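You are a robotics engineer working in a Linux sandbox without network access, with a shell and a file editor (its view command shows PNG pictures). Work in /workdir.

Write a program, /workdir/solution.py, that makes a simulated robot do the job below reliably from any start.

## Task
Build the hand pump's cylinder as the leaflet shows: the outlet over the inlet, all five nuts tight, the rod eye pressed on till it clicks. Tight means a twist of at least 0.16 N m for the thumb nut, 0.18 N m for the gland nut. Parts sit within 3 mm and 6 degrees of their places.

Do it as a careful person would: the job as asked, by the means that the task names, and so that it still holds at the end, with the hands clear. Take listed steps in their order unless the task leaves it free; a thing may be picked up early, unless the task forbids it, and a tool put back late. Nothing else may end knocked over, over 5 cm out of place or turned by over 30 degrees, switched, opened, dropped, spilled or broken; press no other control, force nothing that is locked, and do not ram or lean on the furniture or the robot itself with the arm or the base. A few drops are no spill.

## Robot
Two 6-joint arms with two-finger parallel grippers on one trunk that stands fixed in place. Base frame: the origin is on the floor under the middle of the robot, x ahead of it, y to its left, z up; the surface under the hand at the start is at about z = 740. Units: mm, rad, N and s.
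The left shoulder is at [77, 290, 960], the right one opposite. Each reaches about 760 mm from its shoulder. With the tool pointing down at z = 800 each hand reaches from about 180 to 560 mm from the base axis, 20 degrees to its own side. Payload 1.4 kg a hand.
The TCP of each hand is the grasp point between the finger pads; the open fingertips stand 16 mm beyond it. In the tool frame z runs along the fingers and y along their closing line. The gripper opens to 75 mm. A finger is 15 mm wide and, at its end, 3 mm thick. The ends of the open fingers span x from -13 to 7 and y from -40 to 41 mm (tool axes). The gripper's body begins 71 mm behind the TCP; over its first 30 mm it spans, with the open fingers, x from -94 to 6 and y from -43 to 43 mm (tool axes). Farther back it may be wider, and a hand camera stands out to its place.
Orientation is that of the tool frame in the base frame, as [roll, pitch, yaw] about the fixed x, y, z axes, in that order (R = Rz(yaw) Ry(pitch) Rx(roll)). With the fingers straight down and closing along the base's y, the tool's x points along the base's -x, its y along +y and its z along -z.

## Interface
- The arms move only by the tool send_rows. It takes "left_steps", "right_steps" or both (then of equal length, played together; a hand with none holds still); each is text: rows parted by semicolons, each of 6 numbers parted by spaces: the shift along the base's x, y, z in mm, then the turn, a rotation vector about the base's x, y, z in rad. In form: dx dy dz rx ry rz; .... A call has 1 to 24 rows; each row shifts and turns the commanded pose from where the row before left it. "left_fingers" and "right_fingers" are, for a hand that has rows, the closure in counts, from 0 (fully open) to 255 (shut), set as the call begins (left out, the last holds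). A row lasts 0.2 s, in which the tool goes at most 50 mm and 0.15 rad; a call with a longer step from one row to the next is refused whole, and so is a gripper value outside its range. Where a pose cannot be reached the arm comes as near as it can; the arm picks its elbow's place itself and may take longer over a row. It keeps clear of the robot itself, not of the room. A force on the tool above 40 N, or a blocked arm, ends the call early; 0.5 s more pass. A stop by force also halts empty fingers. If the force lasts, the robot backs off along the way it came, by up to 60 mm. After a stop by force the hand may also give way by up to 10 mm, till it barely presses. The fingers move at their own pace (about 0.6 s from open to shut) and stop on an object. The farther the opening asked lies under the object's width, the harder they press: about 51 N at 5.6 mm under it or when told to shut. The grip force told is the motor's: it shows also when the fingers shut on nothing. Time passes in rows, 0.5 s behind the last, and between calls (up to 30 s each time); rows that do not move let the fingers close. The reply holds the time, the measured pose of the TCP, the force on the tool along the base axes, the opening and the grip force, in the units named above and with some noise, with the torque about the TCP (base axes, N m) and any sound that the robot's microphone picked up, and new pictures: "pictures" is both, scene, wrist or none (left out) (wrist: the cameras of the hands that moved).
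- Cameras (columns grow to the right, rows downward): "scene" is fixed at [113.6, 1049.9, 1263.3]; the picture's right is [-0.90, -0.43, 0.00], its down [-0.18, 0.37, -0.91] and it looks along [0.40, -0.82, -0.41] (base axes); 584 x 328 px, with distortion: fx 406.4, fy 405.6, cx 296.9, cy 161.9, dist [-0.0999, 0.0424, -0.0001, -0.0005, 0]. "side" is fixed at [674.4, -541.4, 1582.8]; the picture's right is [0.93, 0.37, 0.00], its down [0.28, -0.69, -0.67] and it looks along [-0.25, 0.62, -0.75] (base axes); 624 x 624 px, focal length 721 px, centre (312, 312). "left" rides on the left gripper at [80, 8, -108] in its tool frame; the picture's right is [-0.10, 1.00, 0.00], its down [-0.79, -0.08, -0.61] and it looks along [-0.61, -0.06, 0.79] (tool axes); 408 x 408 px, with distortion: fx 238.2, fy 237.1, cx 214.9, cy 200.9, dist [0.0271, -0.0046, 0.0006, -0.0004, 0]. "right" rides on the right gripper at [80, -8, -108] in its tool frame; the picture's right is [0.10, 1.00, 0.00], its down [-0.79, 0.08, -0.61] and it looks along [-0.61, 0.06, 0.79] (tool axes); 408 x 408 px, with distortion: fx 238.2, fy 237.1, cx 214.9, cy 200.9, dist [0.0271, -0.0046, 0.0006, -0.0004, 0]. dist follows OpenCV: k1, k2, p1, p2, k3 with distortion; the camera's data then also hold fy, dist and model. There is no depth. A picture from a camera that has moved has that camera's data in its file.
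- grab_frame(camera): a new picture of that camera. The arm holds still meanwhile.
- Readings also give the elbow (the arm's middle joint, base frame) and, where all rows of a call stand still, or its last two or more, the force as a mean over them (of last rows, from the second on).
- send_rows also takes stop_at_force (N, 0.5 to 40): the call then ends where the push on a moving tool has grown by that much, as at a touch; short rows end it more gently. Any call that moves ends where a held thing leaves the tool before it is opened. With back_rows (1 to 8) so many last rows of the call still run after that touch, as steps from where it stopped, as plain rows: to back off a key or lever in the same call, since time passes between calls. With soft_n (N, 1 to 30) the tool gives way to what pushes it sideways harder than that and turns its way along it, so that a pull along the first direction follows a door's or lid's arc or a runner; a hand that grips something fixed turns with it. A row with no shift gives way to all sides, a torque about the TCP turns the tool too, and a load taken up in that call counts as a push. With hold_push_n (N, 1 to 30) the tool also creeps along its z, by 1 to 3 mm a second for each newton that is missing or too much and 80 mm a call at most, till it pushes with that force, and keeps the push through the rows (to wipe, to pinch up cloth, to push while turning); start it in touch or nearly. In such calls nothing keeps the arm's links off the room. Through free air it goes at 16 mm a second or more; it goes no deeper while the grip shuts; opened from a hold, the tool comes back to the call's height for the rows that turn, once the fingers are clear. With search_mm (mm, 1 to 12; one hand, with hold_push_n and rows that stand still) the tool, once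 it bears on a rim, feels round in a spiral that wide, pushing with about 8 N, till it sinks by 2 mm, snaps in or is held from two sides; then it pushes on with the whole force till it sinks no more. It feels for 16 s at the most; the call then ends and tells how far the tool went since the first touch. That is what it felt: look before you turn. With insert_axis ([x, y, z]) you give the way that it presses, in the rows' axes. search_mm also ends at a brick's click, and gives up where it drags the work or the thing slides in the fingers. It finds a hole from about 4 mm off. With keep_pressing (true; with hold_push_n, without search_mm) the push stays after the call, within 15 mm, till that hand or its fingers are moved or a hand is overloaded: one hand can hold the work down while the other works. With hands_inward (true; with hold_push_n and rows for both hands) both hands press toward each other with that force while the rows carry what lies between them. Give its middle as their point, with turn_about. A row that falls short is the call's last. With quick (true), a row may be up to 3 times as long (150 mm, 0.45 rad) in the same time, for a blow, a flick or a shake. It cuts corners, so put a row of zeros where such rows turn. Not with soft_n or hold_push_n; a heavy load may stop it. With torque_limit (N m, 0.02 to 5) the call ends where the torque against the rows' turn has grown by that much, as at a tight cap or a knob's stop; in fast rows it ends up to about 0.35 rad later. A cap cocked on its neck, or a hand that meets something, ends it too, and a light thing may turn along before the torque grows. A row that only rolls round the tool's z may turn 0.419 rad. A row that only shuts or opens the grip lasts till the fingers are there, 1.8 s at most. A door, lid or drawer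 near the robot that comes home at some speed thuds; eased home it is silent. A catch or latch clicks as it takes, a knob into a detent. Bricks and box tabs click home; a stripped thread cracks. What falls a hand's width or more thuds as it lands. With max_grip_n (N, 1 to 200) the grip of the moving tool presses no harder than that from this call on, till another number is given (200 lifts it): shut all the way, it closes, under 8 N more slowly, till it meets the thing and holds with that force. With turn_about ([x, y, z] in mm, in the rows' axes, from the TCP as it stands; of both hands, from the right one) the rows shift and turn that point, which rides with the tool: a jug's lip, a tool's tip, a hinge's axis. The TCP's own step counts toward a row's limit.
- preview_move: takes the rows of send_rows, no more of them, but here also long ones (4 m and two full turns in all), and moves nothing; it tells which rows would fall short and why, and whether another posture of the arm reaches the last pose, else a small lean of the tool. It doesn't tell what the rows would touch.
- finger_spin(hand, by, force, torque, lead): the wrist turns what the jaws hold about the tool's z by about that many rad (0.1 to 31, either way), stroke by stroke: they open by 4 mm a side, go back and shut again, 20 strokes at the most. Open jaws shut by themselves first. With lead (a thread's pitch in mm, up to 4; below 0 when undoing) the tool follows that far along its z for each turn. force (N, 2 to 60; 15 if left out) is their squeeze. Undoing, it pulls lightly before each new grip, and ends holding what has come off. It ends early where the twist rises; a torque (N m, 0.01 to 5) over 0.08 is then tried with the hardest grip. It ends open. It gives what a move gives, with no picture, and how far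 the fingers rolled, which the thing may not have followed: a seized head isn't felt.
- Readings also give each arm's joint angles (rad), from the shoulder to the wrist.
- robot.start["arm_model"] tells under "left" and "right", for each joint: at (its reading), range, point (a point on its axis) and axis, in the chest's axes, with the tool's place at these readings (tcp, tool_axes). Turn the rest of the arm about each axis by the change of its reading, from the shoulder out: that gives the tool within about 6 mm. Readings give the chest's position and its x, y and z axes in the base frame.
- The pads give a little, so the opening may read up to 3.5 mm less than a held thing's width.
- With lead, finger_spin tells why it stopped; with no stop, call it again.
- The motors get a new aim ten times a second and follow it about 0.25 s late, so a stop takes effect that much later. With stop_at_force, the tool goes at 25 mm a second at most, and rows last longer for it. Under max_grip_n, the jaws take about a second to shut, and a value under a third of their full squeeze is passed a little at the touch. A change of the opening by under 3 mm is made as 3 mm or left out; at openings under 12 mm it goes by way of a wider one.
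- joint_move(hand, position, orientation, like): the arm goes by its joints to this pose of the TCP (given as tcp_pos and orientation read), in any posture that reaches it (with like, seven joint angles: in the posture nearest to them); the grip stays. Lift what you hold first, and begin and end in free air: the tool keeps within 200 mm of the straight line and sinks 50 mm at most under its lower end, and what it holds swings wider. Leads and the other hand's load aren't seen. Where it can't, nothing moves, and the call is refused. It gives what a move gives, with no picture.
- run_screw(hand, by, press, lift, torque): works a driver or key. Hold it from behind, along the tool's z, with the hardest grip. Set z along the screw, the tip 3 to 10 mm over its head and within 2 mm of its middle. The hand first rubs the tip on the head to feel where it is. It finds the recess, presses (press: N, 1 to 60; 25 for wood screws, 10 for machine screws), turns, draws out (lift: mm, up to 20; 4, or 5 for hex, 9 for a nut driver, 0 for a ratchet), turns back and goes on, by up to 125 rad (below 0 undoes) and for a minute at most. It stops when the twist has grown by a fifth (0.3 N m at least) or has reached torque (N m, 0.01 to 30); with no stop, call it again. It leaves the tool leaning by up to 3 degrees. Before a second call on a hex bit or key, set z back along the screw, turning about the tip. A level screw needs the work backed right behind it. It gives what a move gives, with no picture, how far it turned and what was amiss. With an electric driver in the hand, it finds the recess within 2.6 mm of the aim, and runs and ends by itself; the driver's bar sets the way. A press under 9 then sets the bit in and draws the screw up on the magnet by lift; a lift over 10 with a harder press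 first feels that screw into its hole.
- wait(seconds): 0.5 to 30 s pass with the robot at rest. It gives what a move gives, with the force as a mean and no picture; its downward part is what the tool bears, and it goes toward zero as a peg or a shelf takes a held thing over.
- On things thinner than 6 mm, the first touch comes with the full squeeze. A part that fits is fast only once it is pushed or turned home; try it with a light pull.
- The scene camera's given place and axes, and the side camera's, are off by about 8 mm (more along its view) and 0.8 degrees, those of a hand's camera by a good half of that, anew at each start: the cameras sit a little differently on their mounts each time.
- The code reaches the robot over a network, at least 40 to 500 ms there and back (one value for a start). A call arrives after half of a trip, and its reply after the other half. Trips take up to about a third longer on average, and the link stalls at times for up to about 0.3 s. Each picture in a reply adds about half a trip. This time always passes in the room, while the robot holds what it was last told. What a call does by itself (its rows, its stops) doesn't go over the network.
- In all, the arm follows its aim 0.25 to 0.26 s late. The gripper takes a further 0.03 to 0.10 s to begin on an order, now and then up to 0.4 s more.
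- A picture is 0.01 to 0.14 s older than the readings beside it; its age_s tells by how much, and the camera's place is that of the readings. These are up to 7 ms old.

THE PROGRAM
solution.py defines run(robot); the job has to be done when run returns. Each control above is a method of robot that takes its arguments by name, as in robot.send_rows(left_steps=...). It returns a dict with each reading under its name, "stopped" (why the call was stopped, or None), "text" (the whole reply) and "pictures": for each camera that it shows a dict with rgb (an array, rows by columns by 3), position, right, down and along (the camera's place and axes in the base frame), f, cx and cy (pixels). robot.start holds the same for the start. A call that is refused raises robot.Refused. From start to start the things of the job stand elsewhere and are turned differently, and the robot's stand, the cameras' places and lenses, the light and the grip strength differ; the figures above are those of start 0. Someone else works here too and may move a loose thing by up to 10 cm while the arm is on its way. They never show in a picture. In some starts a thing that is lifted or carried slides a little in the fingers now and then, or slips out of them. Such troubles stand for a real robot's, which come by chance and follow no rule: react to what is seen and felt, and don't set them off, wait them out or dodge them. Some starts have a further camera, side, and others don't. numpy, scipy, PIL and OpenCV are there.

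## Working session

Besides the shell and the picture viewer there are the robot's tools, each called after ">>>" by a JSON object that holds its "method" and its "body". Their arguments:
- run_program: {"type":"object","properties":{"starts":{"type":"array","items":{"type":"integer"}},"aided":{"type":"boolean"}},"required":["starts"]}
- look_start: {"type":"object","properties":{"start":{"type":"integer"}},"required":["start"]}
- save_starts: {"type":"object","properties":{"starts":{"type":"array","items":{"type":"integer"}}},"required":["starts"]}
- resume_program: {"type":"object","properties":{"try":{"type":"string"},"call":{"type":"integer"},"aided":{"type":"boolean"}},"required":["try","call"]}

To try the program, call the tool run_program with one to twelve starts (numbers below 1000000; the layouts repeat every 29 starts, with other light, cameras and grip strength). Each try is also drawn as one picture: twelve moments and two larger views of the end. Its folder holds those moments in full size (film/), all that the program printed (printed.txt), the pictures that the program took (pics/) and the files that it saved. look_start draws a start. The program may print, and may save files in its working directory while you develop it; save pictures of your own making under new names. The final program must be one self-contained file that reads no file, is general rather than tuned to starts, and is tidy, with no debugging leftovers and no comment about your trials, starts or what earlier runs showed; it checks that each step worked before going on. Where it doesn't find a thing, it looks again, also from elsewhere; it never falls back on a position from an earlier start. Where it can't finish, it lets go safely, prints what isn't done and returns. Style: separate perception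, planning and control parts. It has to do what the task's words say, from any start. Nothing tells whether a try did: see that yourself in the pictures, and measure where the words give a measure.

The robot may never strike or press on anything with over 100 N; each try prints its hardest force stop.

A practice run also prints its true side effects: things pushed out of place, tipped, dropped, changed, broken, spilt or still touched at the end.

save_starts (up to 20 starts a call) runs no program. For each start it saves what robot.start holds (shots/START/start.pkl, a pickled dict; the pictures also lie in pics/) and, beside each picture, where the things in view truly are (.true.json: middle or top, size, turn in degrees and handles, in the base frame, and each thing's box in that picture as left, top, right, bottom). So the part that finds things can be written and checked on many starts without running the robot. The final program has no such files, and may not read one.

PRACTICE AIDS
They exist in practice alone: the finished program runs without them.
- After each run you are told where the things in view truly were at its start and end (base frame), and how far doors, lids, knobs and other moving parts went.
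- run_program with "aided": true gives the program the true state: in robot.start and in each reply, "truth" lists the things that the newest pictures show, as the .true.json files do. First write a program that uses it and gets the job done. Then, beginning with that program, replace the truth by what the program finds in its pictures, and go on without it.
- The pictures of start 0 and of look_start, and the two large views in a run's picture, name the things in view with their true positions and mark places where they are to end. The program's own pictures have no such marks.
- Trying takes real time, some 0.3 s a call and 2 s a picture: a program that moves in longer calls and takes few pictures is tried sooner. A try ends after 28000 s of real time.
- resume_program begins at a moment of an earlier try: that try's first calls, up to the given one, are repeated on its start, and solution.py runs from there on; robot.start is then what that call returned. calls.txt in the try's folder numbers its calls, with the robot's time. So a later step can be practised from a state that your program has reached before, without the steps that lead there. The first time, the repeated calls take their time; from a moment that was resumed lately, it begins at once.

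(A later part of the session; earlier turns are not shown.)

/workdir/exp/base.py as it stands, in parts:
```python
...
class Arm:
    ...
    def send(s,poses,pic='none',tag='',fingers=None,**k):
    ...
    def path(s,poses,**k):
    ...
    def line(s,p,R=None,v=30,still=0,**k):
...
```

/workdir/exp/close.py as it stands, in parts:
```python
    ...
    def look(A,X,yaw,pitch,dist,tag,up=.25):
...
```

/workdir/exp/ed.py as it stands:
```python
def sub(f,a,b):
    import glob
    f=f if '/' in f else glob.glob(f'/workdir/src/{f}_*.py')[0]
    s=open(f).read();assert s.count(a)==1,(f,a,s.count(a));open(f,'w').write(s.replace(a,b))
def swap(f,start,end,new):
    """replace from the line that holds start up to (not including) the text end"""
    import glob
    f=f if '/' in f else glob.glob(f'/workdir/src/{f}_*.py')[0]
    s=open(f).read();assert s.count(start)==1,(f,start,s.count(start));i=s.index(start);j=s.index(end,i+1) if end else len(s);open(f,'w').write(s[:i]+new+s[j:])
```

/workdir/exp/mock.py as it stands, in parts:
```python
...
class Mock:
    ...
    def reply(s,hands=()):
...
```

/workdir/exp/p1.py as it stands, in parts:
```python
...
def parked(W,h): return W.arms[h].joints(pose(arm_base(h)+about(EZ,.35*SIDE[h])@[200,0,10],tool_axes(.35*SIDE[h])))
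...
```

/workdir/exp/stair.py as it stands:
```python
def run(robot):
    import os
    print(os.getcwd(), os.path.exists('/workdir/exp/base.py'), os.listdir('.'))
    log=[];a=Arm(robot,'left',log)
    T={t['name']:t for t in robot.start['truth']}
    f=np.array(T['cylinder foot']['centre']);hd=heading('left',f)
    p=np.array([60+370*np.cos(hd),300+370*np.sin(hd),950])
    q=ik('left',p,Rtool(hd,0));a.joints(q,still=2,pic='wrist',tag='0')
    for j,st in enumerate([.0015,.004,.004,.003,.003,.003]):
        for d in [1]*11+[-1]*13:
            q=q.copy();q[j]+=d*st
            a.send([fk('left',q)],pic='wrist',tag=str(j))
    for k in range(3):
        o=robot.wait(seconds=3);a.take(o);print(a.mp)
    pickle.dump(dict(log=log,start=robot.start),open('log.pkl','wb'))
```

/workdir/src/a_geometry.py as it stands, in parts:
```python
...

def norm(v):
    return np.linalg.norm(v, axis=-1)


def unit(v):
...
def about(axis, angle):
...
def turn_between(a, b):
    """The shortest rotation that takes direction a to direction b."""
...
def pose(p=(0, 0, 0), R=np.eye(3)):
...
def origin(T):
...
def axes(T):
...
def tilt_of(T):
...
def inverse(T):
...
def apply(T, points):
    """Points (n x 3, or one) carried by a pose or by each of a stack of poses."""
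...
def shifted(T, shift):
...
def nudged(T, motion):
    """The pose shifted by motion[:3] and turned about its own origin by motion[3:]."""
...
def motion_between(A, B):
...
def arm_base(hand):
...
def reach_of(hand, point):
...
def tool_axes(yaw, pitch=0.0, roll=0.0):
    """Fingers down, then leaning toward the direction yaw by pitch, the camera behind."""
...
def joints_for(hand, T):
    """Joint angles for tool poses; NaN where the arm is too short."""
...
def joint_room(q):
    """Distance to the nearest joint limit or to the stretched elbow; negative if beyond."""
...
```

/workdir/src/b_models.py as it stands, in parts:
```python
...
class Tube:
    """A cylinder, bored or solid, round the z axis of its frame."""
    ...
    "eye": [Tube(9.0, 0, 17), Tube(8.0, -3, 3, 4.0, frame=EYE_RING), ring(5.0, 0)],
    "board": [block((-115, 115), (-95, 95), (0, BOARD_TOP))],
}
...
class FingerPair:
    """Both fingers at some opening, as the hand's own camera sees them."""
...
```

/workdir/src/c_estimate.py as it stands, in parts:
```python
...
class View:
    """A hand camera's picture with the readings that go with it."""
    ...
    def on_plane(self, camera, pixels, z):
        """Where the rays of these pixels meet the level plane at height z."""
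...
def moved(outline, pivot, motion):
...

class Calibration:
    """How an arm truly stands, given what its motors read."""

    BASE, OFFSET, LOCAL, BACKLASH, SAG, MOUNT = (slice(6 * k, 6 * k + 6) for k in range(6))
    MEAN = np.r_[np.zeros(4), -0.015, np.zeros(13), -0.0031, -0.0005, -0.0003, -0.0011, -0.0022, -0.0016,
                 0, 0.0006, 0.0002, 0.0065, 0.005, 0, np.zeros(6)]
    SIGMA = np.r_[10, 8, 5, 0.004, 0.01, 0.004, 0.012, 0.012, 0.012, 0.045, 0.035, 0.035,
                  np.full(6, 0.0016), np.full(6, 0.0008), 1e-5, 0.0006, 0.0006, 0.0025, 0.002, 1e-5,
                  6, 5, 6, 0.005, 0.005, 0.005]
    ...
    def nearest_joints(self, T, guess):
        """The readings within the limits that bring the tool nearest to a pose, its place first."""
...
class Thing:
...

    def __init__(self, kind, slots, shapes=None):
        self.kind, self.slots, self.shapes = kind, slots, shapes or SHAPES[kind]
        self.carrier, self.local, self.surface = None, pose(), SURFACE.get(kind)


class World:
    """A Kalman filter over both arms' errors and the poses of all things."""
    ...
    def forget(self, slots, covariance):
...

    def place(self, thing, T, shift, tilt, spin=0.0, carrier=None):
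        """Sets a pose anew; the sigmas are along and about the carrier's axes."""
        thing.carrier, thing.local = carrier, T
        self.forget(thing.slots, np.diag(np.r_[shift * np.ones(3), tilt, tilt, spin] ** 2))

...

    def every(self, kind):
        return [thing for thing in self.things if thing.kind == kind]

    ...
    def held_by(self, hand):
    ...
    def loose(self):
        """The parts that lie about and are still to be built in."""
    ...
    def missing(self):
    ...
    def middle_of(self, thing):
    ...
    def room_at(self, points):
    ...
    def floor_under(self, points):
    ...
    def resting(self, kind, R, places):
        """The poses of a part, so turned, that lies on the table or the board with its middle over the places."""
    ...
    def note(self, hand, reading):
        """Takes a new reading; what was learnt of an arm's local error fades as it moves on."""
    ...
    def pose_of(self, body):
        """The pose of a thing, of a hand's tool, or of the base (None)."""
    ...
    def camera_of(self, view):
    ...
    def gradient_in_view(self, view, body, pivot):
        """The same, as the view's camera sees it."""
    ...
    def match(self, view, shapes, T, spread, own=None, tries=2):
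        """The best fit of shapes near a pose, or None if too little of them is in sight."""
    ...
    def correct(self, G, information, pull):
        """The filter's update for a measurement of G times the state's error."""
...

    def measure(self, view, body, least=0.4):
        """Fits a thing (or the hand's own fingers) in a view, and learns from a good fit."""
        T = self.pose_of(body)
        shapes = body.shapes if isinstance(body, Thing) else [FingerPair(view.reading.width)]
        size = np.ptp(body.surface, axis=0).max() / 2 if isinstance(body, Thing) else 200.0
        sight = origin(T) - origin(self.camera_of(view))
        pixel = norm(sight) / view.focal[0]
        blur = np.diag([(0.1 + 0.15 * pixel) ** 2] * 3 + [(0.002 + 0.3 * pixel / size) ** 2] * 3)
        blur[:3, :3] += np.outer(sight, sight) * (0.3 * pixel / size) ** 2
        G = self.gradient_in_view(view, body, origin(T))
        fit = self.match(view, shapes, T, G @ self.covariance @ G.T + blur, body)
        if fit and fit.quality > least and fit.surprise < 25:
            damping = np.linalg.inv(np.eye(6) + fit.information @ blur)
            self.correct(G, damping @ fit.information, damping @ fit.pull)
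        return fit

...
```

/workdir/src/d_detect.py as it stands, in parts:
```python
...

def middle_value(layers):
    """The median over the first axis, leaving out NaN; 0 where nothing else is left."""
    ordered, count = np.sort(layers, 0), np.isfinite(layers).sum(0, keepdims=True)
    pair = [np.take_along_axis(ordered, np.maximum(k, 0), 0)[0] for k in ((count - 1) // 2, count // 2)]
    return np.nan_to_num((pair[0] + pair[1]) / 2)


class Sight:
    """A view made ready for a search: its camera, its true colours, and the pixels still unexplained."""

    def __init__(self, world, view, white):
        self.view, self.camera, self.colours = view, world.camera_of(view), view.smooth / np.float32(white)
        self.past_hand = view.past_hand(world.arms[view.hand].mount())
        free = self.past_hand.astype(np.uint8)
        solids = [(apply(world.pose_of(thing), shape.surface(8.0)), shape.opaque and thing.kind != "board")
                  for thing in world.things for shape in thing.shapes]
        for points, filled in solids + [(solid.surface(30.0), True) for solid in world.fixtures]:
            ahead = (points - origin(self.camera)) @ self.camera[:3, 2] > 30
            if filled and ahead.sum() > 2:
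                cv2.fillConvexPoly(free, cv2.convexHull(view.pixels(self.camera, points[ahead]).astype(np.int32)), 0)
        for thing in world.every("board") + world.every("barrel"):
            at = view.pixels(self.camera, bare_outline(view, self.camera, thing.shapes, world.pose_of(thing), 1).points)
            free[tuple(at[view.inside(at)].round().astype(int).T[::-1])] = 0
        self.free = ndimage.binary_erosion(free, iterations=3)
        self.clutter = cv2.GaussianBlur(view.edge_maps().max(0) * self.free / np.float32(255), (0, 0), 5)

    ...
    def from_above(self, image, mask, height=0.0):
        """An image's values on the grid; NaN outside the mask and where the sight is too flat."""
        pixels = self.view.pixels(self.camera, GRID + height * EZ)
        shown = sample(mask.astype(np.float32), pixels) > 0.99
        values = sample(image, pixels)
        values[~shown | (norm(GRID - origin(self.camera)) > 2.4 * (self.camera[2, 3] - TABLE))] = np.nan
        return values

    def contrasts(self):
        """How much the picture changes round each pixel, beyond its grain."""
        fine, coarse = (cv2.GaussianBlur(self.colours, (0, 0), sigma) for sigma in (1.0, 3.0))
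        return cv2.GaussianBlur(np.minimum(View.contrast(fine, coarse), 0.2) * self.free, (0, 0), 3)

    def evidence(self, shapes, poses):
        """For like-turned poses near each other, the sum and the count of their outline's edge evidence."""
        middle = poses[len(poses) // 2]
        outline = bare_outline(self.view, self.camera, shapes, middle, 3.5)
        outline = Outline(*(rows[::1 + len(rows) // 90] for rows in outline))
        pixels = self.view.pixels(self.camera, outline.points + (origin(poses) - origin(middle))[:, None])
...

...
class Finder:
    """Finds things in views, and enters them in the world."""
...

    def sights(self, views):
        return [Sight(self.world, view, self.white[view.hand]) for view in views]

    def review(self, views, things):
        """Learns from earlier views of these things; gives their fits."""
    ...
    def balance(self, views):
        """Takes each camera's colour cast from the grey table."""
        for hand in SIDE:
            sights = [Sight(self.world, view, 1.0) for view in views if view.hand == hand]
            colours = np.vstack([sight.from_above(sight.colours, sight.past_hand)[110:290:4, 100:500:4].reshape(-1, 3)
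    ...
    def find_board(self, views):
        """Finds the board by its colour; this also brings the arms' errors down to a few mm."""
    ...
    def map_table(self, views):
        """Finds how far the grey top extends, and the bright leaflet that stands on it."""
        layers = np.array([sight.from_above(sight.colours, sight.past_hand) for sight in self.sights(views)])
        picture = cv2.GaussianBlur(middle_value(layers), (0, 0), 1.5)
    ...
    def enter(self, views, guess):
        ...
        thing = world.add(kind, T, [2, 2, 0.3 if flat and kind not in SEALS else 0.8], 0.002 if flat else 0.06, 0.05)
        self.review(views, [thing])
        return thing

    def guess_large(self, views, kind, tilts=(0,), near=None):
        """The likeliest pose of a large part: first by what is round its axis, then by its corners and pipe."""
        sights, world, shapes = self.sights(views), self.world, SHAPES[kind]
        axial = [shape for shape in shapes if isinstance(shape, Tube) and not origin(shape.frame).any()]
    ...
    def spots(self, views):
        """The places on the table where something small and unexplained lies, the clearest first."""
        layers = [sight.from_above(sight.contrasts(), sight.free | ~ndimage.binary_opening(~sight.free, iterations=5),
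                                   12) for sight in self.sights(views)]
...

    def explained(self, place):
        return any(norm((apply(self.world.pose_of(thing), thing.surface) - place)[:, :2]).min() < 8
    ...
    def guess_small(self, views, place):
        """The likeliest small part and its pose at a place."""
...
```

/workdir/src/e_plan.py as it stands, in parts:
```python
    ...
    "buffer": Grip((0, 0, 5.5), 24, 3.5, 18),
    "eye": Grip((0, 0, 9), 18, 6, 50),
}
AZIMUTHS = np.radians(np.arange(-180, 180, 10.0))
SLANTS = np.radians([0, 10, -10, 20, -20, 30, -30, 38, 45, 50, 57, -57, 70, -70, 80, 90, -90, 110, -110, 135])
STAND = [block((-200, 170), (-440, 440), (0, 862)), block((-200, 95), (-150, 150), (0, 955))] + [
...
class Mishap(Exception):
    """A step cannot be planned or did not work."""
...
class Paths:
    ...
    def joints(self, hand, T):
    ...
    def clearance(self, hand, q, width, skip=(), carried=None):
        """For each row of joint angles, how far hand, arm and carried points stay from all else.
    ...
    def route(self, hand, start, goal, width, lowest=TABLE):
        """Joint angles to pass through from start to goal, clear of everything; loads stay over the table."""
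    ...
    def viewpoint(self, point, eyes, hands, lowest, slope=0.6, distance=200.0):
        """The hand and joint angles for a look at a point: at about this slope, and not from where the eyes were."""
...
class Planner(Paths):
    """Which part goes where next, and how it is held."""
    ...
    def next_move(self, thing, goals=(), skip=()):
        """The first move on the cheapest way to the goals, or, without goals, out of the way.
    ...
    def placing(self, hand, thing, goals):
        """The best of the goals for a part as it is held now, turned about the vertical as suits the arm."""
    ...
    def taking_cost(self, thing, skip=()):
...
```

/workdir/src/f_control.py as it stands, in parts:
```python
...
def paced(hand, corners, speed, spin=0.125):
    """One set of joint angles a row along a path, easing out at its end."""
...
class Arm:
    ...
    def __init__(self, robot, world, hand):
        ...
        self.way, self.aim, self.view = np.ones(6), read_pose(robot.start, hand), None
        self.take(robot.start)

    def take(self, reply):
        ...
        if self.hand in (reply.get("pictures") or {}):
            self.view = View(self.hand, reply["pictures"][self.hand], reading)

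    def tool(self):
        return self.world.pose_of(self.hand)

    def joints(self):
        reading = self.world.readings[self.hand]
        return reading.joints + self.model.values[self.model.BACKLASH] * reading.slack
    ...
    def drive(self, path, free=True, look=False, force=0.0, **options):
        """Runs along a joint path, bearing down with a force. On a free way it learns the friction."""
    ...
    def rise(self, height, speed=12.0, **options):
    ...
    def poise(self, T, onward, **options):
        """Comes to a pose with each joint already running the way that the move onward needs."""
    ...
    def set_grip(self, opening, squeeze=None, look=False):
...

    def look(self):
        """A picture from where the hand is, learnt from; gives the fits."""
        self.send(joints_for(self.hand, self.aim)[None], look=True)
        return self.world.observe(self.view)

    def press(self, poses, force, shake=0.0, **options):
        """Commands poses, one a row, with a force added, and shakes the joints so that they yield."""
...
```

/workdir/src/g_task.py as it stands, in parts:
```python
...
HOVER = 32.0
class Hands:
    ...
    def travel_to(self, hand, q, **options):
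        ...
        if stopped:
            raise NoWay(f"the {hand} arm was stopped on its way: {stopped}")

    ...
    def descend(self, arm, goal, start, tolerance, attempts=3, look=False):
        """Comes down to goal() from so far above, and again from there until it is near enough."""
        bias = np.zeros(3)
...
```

```bash
cd /workdir && python3 - <<'EOF'
import sys;sys.path.insert(0,'/workdir/exp')
from ed import *
sub('e','110, -110, 135])','110, -110, -122, -135])')
sub('e','''    "eye": Grip((0, 0, 9), 18, 6, 50),
''','''    "eye": Grip((0, 0, 9), 18, 6, 50),
    "lump": Grip((0, 0, 9), 32, 5, 20),
''')
sub('b','''    "board": [block''','''    "lump": [Tube(16.0, 0, 18)],  # stands in for a small part that is taken anyhow
    "board": [block''')
# ---- filter
swap('c','    def place(self','    def every','''    def remove(self, thing):
        self.things.remove(thing)

    def place(self, thing, T, shift, tilt, spin=0.0, carrier=None):
        """Sets a pose anew; the sigmas are along and about the carrier's axes."""
        thing.carrier, thing.local, thing.misses = carrier, T, 0
        self.forget(thing.slots, variances(shift, tilt, spin))

    def loosen(self, thing, shift, tilt=0.0, spin=0.0):
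        self.covariance[thing.slots, thing.slots] += variances(shift, tilt, spin)

''')
sub('c','class Calibration:','''def variances(shift, tilt, spin):
    return np.diag(np.r_[shift * np.ones(3), tilt * np.ones(2), spin] ** 2)


def is_good(fit, kind):
    """Whether a fit shows its part; the clear barrel and the shiny ball have faint outlines."""
    return fit is not None and fit.surprise < 25 and fit.quality > {"barrel": 0.25, "ball": 0.3, None: 0.55}.get(kind, 0.4)


class Calibration:''')
sub('c','''    def __init__(self, kind, slots, shapes=None):
        self.kind, self.slots, self.shapes = kind, slots, shapes or SHAPES[kind]
        self.carrier, self.local, self.surface = None, pose(), SURFACE.get(kind)
''','''    def __init__(self, kind, slots):
        self.kind, self.slots, self.shapes, self.surface = kind, slots, SHAPES[kind], SURFACE[kind]
        self.carrier, self.local = None, pose()
        self.score, self.misses = 1.0, 0  # how sure its finding was; in how many views in a row it was not there
''')
swap('c','    def measure(self','',r'''    def spread(self, view, body):
        """How a body in a view moves with the filter's state, and how finely any picture can place it."""
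        size = np.ptp(body.surface, axis=0).max() / 2 if isinstance(body, Thing) else 200.0
        pivot = origin(self.pose_of(body))
        sight = pivot - origin(self.camera_of(view))
        pixel = norm(sight) / view.focal[0]
        blur = np.diag([(0.1 + 0.15 * pixel) ** 2] * 3 + [(0.002 + 0.3 * pixel / size) ** 2] * 3)
        blur[:3, :3] += np.outer(sight, sight) * (0.3 * pixel / size) ** 2
        return self.gradient_in_view(view, body, pivot), blur

    def measure(self, view, body):
        """Fits a thing (or the hand's own fingers) in a view, and learns from a good fit."""
        shapes, kind = (body.shapes, body.kind) if isinstance(body, Thing) else ([FingerPair(view.reading.width)], None)
        G, blur = self.spread(view, body)
        fit = self.match(view, shapes, self.pose_of(body), G @ self.covariance @ G.T + blur, body)
        if is_good(fit, kind):
            damping = np.linalg.inv(np.eye(6) + fit.information @ blur)
            self.correct(G, damping @ fit.information, damping @ fit.pull)
        return fit

    def follow(self, view, thing, shift, tilt, spin):
        """Seeks a thing more widely; if it fits clearly better elsewhere, it has slid or been pushed there."""
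        T, carrier = self.pose_of(thing), self.pose_of(thing.carrier)
        G, blur = self.spread(view, thing)
        spread, into_base = G @ self.covariance @ G.T + blur, np.kron(np.eye(2), axes(carrier))
        near = self.match(view, thing.shapes, T, spread, thing)
        if near and not (near.quality > 0.72 and near.surprise < 12):
            wide = self.match(view, thing.shapes, T, spread + into_base @ variances(shift, tilt, spin) @ into_base.T, thing, 4)
            if is_good(wide, thing.kind) and wide.count > 0.7 * near.count and (
                    wide.quality > near.quality + 0.12 - 0.003 * near.surprise + 1.5 / wide.count):
                log("   moved", thing.kind, wide.motion, near.quality, near.surprise, wide.quality)
                thing.local = inverse(carrier) @ nudged(T, wide.motion)
                self.loosen(thing, *(np.multiply(sigma, 0.5) for sigma in (shift, tilt, spin)))

    def observe(self, view):
        """Learns from all things in a view, the large and near ones first; gives their fits."""
        self.note(view.hand, view.reading)
        if not self.held_by(view.hand):
            self.measure(view, view.hand)
        eye, fits = origin(self.camera_of(view)), {}
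        distance = {thing: norm(self.middle_of(thing) - eye) for thing in self.things if thing.kind != "lump"}
        for thing in sorted(distance, key=lambda thing: distance[thing] / np.ptp(thing.surface, axis=0).max()):
            if thing.carrier == view.hand:
                self.follow(view, thing, [2.5, 0.3, 2.5], [0.01, 0.1], 0.01)
            elif thing.kind == "foot" and distance[thing] < 350:
                self.follow(view, thing, [3, 3, 0], 0, 0.06)
            if distance[thing] < 200 + 6 * np.ptp(thing.surface, axis=0).max():
                fit = fits[thing] = self.measure(view, thing)
                if fit and fit.count > 25:
                    thing.misses = thing.misses + 1 if fit.quality < 0.15 else 0
        return fits
''')
sub('a','def norm(v):','''def log(*a):  #DBG
    print(*[np.round(x, 2) if isinstance(x, (float, np.ndarray, np.floating)) else x for x in a])  #DBG
#DBG
#DBG
def norm(v):''')
# ---- finder
swap('d','def middle_value','class Sight','''def middle_value(layers):
    """The median of a list of maps, leaving out NaN; 0 where nothing else is left."""
    rows = []
    for row in zip(*layers):
        ordered = np.sort(np.float32(row), 0)
        count = np.isfinite(ordered).sum(0, keepdims=True)
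        rows.append(sum(np.take_along_axis(ordered, np.maximum(k, 0), 0)[0] for k in ((count - 1) // 2, count // 2)))
    return np.nan_to_num(np.array(rows) / 2)


''')
sub('d','def __init__(self, world, view, white):','def __init__(self, world, view, white, things):')
sub('d','for thing in world.things for shape in thing.shapes]','for thing in things for shape in thing.shapes]')
sub('d','''        for thing in world.every("board") + world.every("barrel"):
''','''        for thing in (thing for thing in things if thing.kind in ("board", "barrel")):
''')
sub('d','''= np.nan
        return values
''','''= np.nan
        return np.float16(values)
''')
swap('d','    def contrasts','    def evidence','''    def contrasts(self, world):
        """How much the picture changes round each pixel that shows the table."""
        fine, coarse = (cv2.GaussianBlur(self.colours, (0, 0), sigma) for sigma in (1.0, 3.0))
        pixels = np.moveaxis(np.indices(self.free.shape)[::-1, 2::4, 2::4], 0, -1)
        room = world.room_at(self.view.on_plane(self.camera, pixels, TABLE)).reshape(pixels.shape[:2])
        shown = self.free & (cv2.resize(room, self.free.shape[::-1]) > 16)
        return cv2.GaussianBlur(np.minimum(View.contrast(fine, coarse), 0.2) * shown, (0, 0), 3)

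''')
swap('d','    def sights(self','    def review','''    def sights(self, views, sought=None):
        things = [thing for thing in self.world.things if sought is None or sought not in (thing, thing.carrier)]
        return [Sight(self.world, view, self.white[view.hand], things) for view in views]

''')
sub('d','Sight(self.world, view, 1.0)','Sight(self.world, view, 1.0, [])')
sub('d','sights, world, shapes = self.sights(views), self.world, SHAPES[kind]','world, shapes = self.world, SHAPES[kind]\n        sights = self.sights(views, *world.every(kind))')
swap('d','        layers = [sight.from_above(sight.contrasts()','    def explained','''        world = self.world
        layers = [sight.from_above(sight.contrasts(world), ~ndimage.binary_opening(~sight.free, iterations=5), 12)
                  for sight in self.sights(views)]
        contrast = cv2.GaussianBlur(middle_value(layers), (0, 0), 1.5)
        usable = (world.table_room > 14) & (np.minimum(*(reach_of(hand, GRID) for hand in SIDE)) < 780)
        contrast -= np.median(contrast[usable & (contrast > 0)])
        peaks = (contrast == ndimage.maximum_filter(contrast, 17)) & (contrast > 0.006) & usable
        return GRID[peaks][np.argsort(-contrast[peaks])][:32] + 12 * EZ

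''')
sub('d','layers = np.array([sight.from_above(sight.colours, sight.past_hand) for sight in self.sights(views)])','layers = [sight.from_above(sight.colours, sight.past_hand) for sight in self.sights(views)]')
sub('d','''        self.review(views, [thing])
        return thing
''','''        thing.score = guess.score
        self.review(views, [thing])
        if kind in SEALS and thing.local[2, 3] > TABLE + BOARD_TOP + 3:
            world.pegs.append(apply(thing.local, 1.5 * thing.surface))
        return thing
''')
# ---- control
sub('f','''        self.take(robot.start)
''','''        self.fits, self.heard = {}, ""
        self.take(robot.start)
''')
sub('f','''            self.view = View(self.hand, reply["pictures"][self.hand], reading)
''','''            self.view = View(self.hand, reply["pictures"][self.hand], reading)
            self.fits = self.world.observe(self.view)
        self.heard += "".join(line for line in reply.get("text", "").splitlines() if "heard" in line)

    def sees(self, thing):
        return is_good(self.fits.get(thing), thing.kind)
''')
swap('f','    def look(self):','    def press','''    def look(self):
        self.send(joints_for(self.hand, self.aim)[None], look=True)

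''')
EOF
cat > src/g_hands.py <<'EOF'


# ======================================================================================
# Control: looking round, taking and putting down
# ======================================================================================

# The tour of looks over the table, for the left arm: heading, reach, height, pitch, roll and lean.
TOUR = np.array([(-0.95, 290, 975, -0.25, 0, 0), (-0.95, 330, 985, 0.3, 0, 0), (-0.95, 440, 970, 0.3, -0.2, 0),
                 (-0.65, 450, 970, 0.3, 0, 0), (-0.3, 430, 970, 0.3, 0.3, 0), (-0.55, 300, 970, -0.05, -1, 0.15),
                 (-0.35, 320, 985, 0.3, 0, 0), (-0.3, 260, 970, -0.3, 0.2, -0.25), (0, 270, 975, -0.05, 1, 0),
                 (0.25, 260, 985, 0.25, 0, 0), (0.6, 235, 985, 0.1, 0.3, 0)])
OVER_ALL, OVER_SMALL = TABLE + 205, TABLE + 62  # heights of the tool that clear parts not yet found


class Lookout:
    """Moves the arms about, one at a time, to find the parts."""

    def __init__(self, robot):
        self.world = World(MOUNTS)
        self.planner, self.finder = Planner(self.world), Finder(self.world)
        self.arms = {hand: Arm(robot, self.world, hand) for hand in SIDE}
        self.parked = set()

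    def go(self, hand, q, **options):
        arm, lowest = self.arms[hand], self.lowest() if self.world.missing() else TABLE
        corners = self.planner.route(hand, arm.joints(), q, max(arm.width, options.get("opening") or 0), lowest)
        self.parked.discard(hand)
        stopped = arm.drive(paced(hand, corners, 38.0), **options)
        if stopped:
            raise Mishap(f"the {hand} arm was stopped on its way: {stopped}")

    def lowest(self):
        return OVER_ALL if set(LARGE) & set(self.world.missing()) else OVER_SMALL

    def park(self, hand):
        if hand not in self.parked:
            self.go(hand, self.planner.joints(hand, PARK[hand]))
            self.parked.add(hand)

    def travel(self, hand, T, **options):
        self.park(OTHER[hand])
        arm, q = self.arms[hand], self.planner.joints(hand, T)
        self.go(hand, q if joint_room(q) > 0.01 else arm.model.nearest_joints(T, np.where(np.isnan(q), arm.joints(), q)),
                **options)

    def view_from(self, hand, q):
        self.park(OTHER[hand])
        self.go(hand, q, opening=75, look=True)
        return self.arms[hand].view

    def tour(self, scatter=0.0):
        views = []
        for hand, side in SIDE.items():
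            stops = TOUR + scatter * self.planner.random.normal(0, [0.15, 25, 10, 0.15, 0.4, 0.15], TOUR.shape)
            for yaw, reach, z, pitch, roll, lean in stops * [side, 1, 1, 1, side, side]:
                ahead = about(EZ, yaw) @ EX
                T = pose(arm_base(hand) * [1, 1, 0] + reach * ahead + z * EZ, about(ahead, lean) @ tool_axes(yaw, pitch, roll))
                q = np.clip(self.planner.joints(hand, T), JOINT_LOW + 0.04, JOINT_HIGH - 0.04)
                if joint_room(q) > 0 and self.planner.clearance(hand, q, 75)[0] > 20:
                    views.append(self.view_from(hand, q))
        return views

    def views_of(self, point, count, earlier=(), hands=tuple(SIDE), lowest=None, **wishes):
        """So many views of a point from different sides; earlier ones that show it from near by count."""
        world = self.world
        views = [view for view in earlier if world.shows(view, point) and norm(origin(world.camera_of(view)) - point) < 250]
        while len(views) < count:
            eyes = [origin(world.camera_of(view)) for view in views]
            views.append(self.view_from(*self.planner.viewpoint(point, eyes, hands, lowest or self.lowest(), **wishes)))
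        return views

    def survey(self):
        """Finds the board, the table's outline, the leaflet and the parts."""
        views = [arm.view for arm in self.arms.values()]
        for scatter in (0.0, 0.5, 0.5):
            if not self.world.every("board"):
                views = views[-12:] + self.tour(scatter)
                self.finder.balance(views)
                self.finder.find_board(views)
        if not self.world.every("board"):
            raise Mishap("the parts board was not found")
        self.finder.map_table(views)
        self.identify(views)

    def identify(self, views, near=None):
        """Enters the missing parts that the views show, after a closer look at each."""
        world, finder = self.world, self.finder
        for kind in (kind for kind in LARGE if kind in world.missing()):
            for tilt in RESTS.get(kind, (0,)):
                guess = finder.guess_large(views, kind, (tilt,), near)
                log("  large", kind, tilt, guess.score, origin(guess.pose))
                if guess.score > (0.1 if kind == "barrel" else 0.18):
                    close = self.views_of(apply(guess.pose, MIDDLE[kind]), 2, distance=260, slope=0.8)
                    thing = finder.enter(views, guess)
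                    fits = finder.review(close, [thing])
                    log("    fits", [fit.quality.round(2) for fit in fits])
                    if any(is_good(fit, kind) for fit in fits):
                        break
                    world.remove(thing)
        places, close = list(finder.spots(views)), []
        while places and set(world.missing()) - set(LARGE):
            last = origin(world.camera_of(close[-1])) if close else arm_base(MAIN)
            place = places.pop(int(np.argmin(norm(np.array(places[:max(1, len(world.missing()))]) - last))))
            if not finder.explained(place):
                pair = self.views_of(place, 2, close)
                close = [view for view in close[-5:] if view not in pair] + pair
                guess = finder.guess_small(pair, place)
                log("  spot", place, [(g.kind, round(g.score, 2), g.pose is not None and int(np.degrees(tilt_of(g.pose)))) for g in finder.dbg[:3]])
                if guess.score > 0.36:
                    self.admit(pair, guess)

    def admit(self, views, guess):
        """Enters a small part, if need be in the stead of a less sure one of its kind."""
        world = self.world
        rivals = [thing for thing in world.loose() if thing.kind == guess.kind]
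        if any(norm(world.middle_of(thing) - apply(guess.pose, MIDDLE[guess.kind])) < 12 for thing in world.things):
            return
        if guess.kind not in world.missing() and rivals and min(thing.score for thing in rivals) < guess.score - 0.1:
            world.remove(min(rivals, key=lambda thing: thing.score))
        if guess.kind in world.missing():
            self.finder.enter(views, guess)

    def search(self, near=None):
        """Looks for the missing parts: round the place where one was last, then all over the table."""
        if near is not None:
            point = near * [1, 1, 0] + (TABLE + 10) * EZ
            self.identify(self.views_of(point, 3, distance=280), point)
        if self.world.missing():
            self.identify(self.tour(1.0))

    def find_foot(self):
        """Finds the foot anew after it has moved."""
        foot = self.world.the("foot")
        for count in (2, 4):
            views = self.views_of(origin(foot.local) + 50 * EZ, count, lowest=OVER_ALL, distance=300, slope=0.7)
            guess = self.finder.guess_large(views, "foot", near=origin(foot.local))
            log("  foot", guess.score, motion_between(foot.local, guess.pose))
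            if guess.score > 0.25:
                self.world.place(foot, guess.pose, [2, 2, 0.3], 0.002, 0.05)
                if any(is_good(fit, "foot") for fit in self.finder.review(views, [foot])):
                    return
        raise Mishap("the foot is not where it was")


class Hands(Lookout):
    """Takes parts, carries them and puts them down, with either arm."""

    def lose(self, thing, why):
        """Gives up what was known of a part's place."""
        self.last_seen = self.world.middle_of(thing)
        if thing.kind == "foot":
            thing.misses = 2
        else:
            self.world.remove(thing)
        raise Mishap(f"the {thing.kind} {why}")

    def descend(self, arm, goal, start, tolerance, attempts=3, look=False):
        """Comes down to goal() from so far above, and again from there until it is near enough."""
        bias = np.zeros(3)
        for attempt in range(attempts):
            stopped = (arm.poise(shifted(goal(), bias + start * EZ), shifted(goal(), bias))
                       or arm.line(shifted(goal(), bias), 6.0, look=look))
            if stopped:
                raise Mishap(f"the {arm.hand} arm was stopped on its way down: {stopped}")
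            miss = origin(arm.tool()) - origin(goal())
            log("    miss", miss)
            if max(norm(miss[:2]), abs(miss[2]) - 0.6) < tolerance * (1 + attempt / attempts) or attempt == attempts - 1:
                return miss
            bias -= np.clip(miss, -2, 2) / (attempt + 2)
            arm.rise(start)

    def close_on(self, thing, grasp):
        """Comes down over a part, after seeing that it is there, and shuts the fingers on it."""
        arm, world, grip = self.arms[grasp.hand], self.world, GRIPS[thing.kind]

        def goal():
            return pose(apply(thing.local, inverse(grasp.hold)[:3, 3]), axes(thing.local) @ axes(grasp.hold).T)

        thing.local = grasp.start
        world.loosen(thing, [1.5, 1.5, 0])
        self.travel(grasp.hand, shifted(goal(), grasp.rise * EZ), opening=grasp.opening, look=True)
        fit = arm.fits.get(thing)
        log("  hover", thing.kind, fit and (fit.quality.round(2), fit.surprise.round(1), fit.count))
        if thing.kind != "lump" and not arm.sees(thing):
            self.lose(thing, "is not where it was")
        miss = self.descend(arm, goal, 22, 1.6)
        if norm(miss) > 4:
            arm.rise(grasp.rise)
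            self.lose(thing, "cannot be reached as it seemed")
        if thing.kind in SEALS and thing.local[2, 3] < world.floor_under(origin(thing.local)) + 3:
            arm.press([shifted(goal(), -0.8 * EZ)] * 5, -1.5 * EZ, 1.0)
        arm.set_grip(0, grip.squeeze)
        log("  width", arm.width)
        if not self.holds(arm, thing.kind):
            arm.set_grip(max(grasp.opening, arm.width + 6))
            arm.rise(grasp.rise)
            self.lose(thing, "was not gripped")

    @staticmethod
    def holds(arm, kind):
        width = GRIPS[kind].width
        return 8 < arm.width < 40 if kind == "lump" else max(0.8 * width - 4, 0.7) < arm.width < width + 3

    def take(self, thing, grasp):
        arm, world = self.arms[grasp.hand], self.world
        self.close_on(thing, grasp)
        hold = inverse(arm.tool()) @ thing.local
        hold = pose(origin(hold), turn_between(hold[:3, 2], unit(hold[:3, 2] * [1, 0, 1])) @ axes(hold))
        hold[1, 3] = grasp.hold[1, 3]  # the pads square and centre it
        world.place(thing, hold, [0.8, 0.4, 0.7], [0.012, 0.012 + 0.05 * (tilt_of(thing.local) > 0.1)], 0.012, grasp.hand)
        arm.rise(HOVER, 8.0, look=True, free=False)
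        fit = arm.fits.get(thing)
        log("  held", fit and (fit.quality.round(2), fit.surprise.round(1), fit.count), motion_between(hold, thing.local), arm.width)
        self.check_hold(arm, thing)

    def check_hold(self, arm, thing):
        if not self.holds(arm, thing.kind):
            self.lose(thing, "slipped out of the fingers")

    def carry(self, thing, goals):
        """Brings a held part over the best of the goals; gives that goal."""
        arm, world = self.arms[thing.carrier], self.world
        if thing.kind == "ball":
            R = tool_axes(0, 0.1).T
            thing.local = pose(apply(thing.local, MIDDLE["ball"]) - R @ MIDDLE["ball"], R)
        goal = self.planner.placing(arm.hand, thing, goals)
        self.travel(arm.hand, shifted(goal.pose, goal.rise * EZ) @ inverse(thing.local), look=True)
        self.check_hold(arm, thing)
        return goal

    def put(self, thing, goals):
        """Sets a held part down on the table, and sees that it stays there."""
        arm, world = self.arms[thing.carrier], self.world
        goal = self.carry(thing, goals)
        arm.line(shifted(goal.pose, 2 * EZ) @ inverse(thing.local), 6.0, free=False)
        arm.press([shifted(goal.pose, z * EZ) @ inverse(thing.local) for z in (1, 0.5, 0, 0, 0, 0)], -1.0 * EZ, 1.0)
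        self.check_hold(arm, thing)
        landed = world.resting(thing.kind, axes(goal.pose), world.middle_of(thing))
        log("  put", motion_between(goal.pose, world.pose_of(thing)))
        arm.set_grip(max(arm.width, GRIPS[thing.kind].width) + 10)
        world.place(thing, landed, [1.5, 1.5, 0.2], 0.002, 0.05)
        arm.rise(goal.rise, 8.0, look=True, free=False)
        if thing.kind == "lump" or not arm.sees(thing):
            self.lose(thing, "is to be looked for where it was put")

    def move(self, thing, goals=(), nested=False):
        """Takes a part that can go to the goals at once, and says so; else brings it a move nearer to that."""
        try:
            grasp, stopover = self.planner.next_move(thing, goals)
        except Mishap:
            if nested:
                raise
            return self.work_free(thing)
        log("move", thing.kind, grasp.hand, np.array(self.planner.dbg), "from", origin(thing.local), int(np.degrees(tilt_of(thing.local))), "to", stopover and origin(stopover.pose))
        self.take(thing, grasp)
        if stopover:
            self.put(thing, [stopover])
        return stopover is None

    def work_free(self, thing):
        """For a part with no square grasp: moves a neighbour away, or takes the part anyhow."""
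        world, planner, middle = self.world, self.planner, self.world.middle_of(thing)
        for other in sorted(world.loose(), key=lambda other: norm(world.middle_of(other) - middle))[1:5]:
            if np.isfinite(planner.taking_cost(thing, [other])) and np.isfinite(planner.taking_cost(other)):
                return self.move(other, nested=True)
        if thing.kind not in LARGE and thing.kind not in SEALS:
            lump = world.add("lump", pose(), 1.0, 0.0)
            for lift in (0, 3, 6):
                lump.local = pose(middle * [1, 1, 0] + (world.floor_under(middle) + lift) * EZ)
                if np.isfinite(planner.taking_cost(lump, [thing])):
                    world.remove(thing)
                    return self.move(lump, nested=True)
            world.remove(lump)
        raise Mishap(f"the {thing.kind} cannot be reached")
EOF
rm src/g_task.py
cat > src/h_task.py <<'EOF'


# ======================================================================================
# Control: fitting a part and turning a nut
# ======================================================================================


class Fitting:
    """Brings the part that the main hand holds over the pump down into its place."""

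    def __init__(self, hands, thing, goal):
        self.hands, self.world, self.arm, self.thing = hands, hands.world, hands.arms[MAIN], thing
        self.foot, self.seat = self.world.the("foot"), SEATS[thing.kind]
        self.place = goal  # in the foot's frame

    def pose_at(self, z):
        """The part's pose in the foot's frame; one that goes on the piston's rod follows that rod."""
        point = origin(self.place) * [1, 1, 0] + z * EZ
        if self.seat.above > PISTON_TOP and (self.thing.kind != "head" or z > 185):
            rod = self.world.the("piston").local
            point = apply(rod, (min(z, PISTON_TOP) - rod[2, 3]) * EZ) * [1, 1, 0] + z * EZ
        return pose(point, axes(self.place))

    def tool(self, z):
        return self.foot.local @ self.pose_at(z) @ inverse(self.thing.local)

    def height(self):
        return (inverse(self.foot.local) @ self.world.pose_of(self.thing))[2, 3]

    def touching(self, motion, *arguments, **options):
        """Makes a motion in which the part may bear on the pump, and looks at where both then are."""
        self.world.loosen(self.thing, 0.15, 0.005, 0.005)
        self.world.loosen(self.foot, [0.1, 0.1, 0], 0, 0.001)
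        if self.seat.above > PISTON_TOP:
            self.world.loosen(self.world.the("piston"), 0.0, 0.003)
        stopped = motion(*arguments, look=True, **options)
        T = inverse(self.foot.local) @ self.world.pose_of(self.thing)  #DBG
        log("    ", motion.__name__, origin(T), np.degrees(T[:2, 2]).round(1), self.arm.reply[MAIN + "_force"], stopped or "")
        self.hands.check_hold(self.arm, self.thing)

    def wander(self, radius, force=1.5):
        """Slides the part round in a spiral on what it rests on."""
        angle, reach = self.hands.planner.random.uniform(0, 7) + np.arange(22.0), np.r_[np.linspace(0.5, radius, 21), 0]
        poses = shifted(self.tool(self.height() - 1.5), reach[:, None] * (about(EZ, angle) @ EX))
        self.touching(self.arm.drive, self.arm.reachable(poses), free=False, force=force)

    def enter(self, entry):
        """Gets the part started on a rod's end or in an opening: aims just above it, then tries and feels round."""
        arm, bias, tries = self.arm, np.zeros(3), 0
        for attempt in range(10):
            arm.poise(shifted(self.tool(entry + 12), bias), shifted(self.tool(entry), bias))
            arm.line(shifted(self.tool(entry + 1.5), bias), 5.0, look=True)
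            self.hands.check_hold(arm, self.thing)
            miss = origin(self.world.pose_of(self.thing)) - origin(self.foot.local @ self.pose_at(entry + 1.5))
            log("    miss", miss)
            if norm(miss[:2]) < 0.7 + 0.15 * attempt:
                self.touching(arm.line, shifted(self.tool(entry - 3.5), bias), 3.0, free=False)
                if self.height() > entry - 2:
                    self.touching(arm.press, [self.tool(entry - 3)] * 6, -min(self.seat.push, 4 + 3 * tries, 12) * EZ, 1.0)
                for radius in (1.6, 2.4 + 0.4 * tries):
                    if self.height() > entry - 2:
                        self.wander(radius)
                if self.height() < entry - 2:
                    return
                tries += 1
            else:
                bias -= np.clip(miss, -2, 2) / (1.5 + attempt / 2)
            arm.line(self.tool(entry + 12), 6.0, free=False)
        raise Mishap(f"the {self.thing.kind} does not go on")

    def push(self, goal):
        """Pushes the part down to a height, harder while it stays behind; gives whether it got there."""
        force, step, stalls = 0.0, 8.0, 0
        for _ in range(30):
            z = self.height()
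            if z < goal + 0.8 or stalls > 1:
                break
            to = max(z - step, goal - 1)
            self.touching(self.arm.press, [self.tool(level) for level in np.r_[np.linspace(z, to, 5), to]], -force * EZ, 1.0)
            gone = z - self.height()
            log("       force", force)
            stalls += force == self.seat.push and gone < 0.5
            force = np.clip(force + np.clip(0.5 * (self.height() - to) + 3 * (gone < 1), -5, 6), 0, self.seat.push)
            step = np.clip(2 * gone, 2, 20)
        return self.height() < goal + 2.5

    def release(self):
        """Lets go, and draws the hand up clear of the pump."""
        arm, thing, z = self.arm, self.thing, self.height()
        falls = self.seat.rest < z - 5
        if thing.kind not in DROPPED:
            arm.line(arm.tool(), free=False)
        arm.set_grip(GRIPS[thing.kind].width + 7)
        self.world.place(thing, self.pose_at(self.seat.rest if falls else z), [0.4, 0.4, 1.5], 0.006, 0.02, self.foot)
        tips = apply(arm.tool(), 16 * EZ)[2] - TABLE
        arm.rise(max(self.seat.above, z + 2 * MIDDLE[thing.kind][2] + 14) - tips, 8.0, look=True, free=False)
        fit = arm.fits.get(thing)  #DBG
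        log("  released", fit and (fit.quality.round(2), fit.surprise.round(1), fit.count), origin(thing.local))

    def run(self):
        seat, kind = self.seat, self.thing.kind
        if not seat.entries:
            z = seat.release = None
        for entry in seat.entries:
            self.arm.line(self.tool(entry + 12), 8.0, free=False)
            self.enter(entry)
EOF
```

```text
(no output)
```

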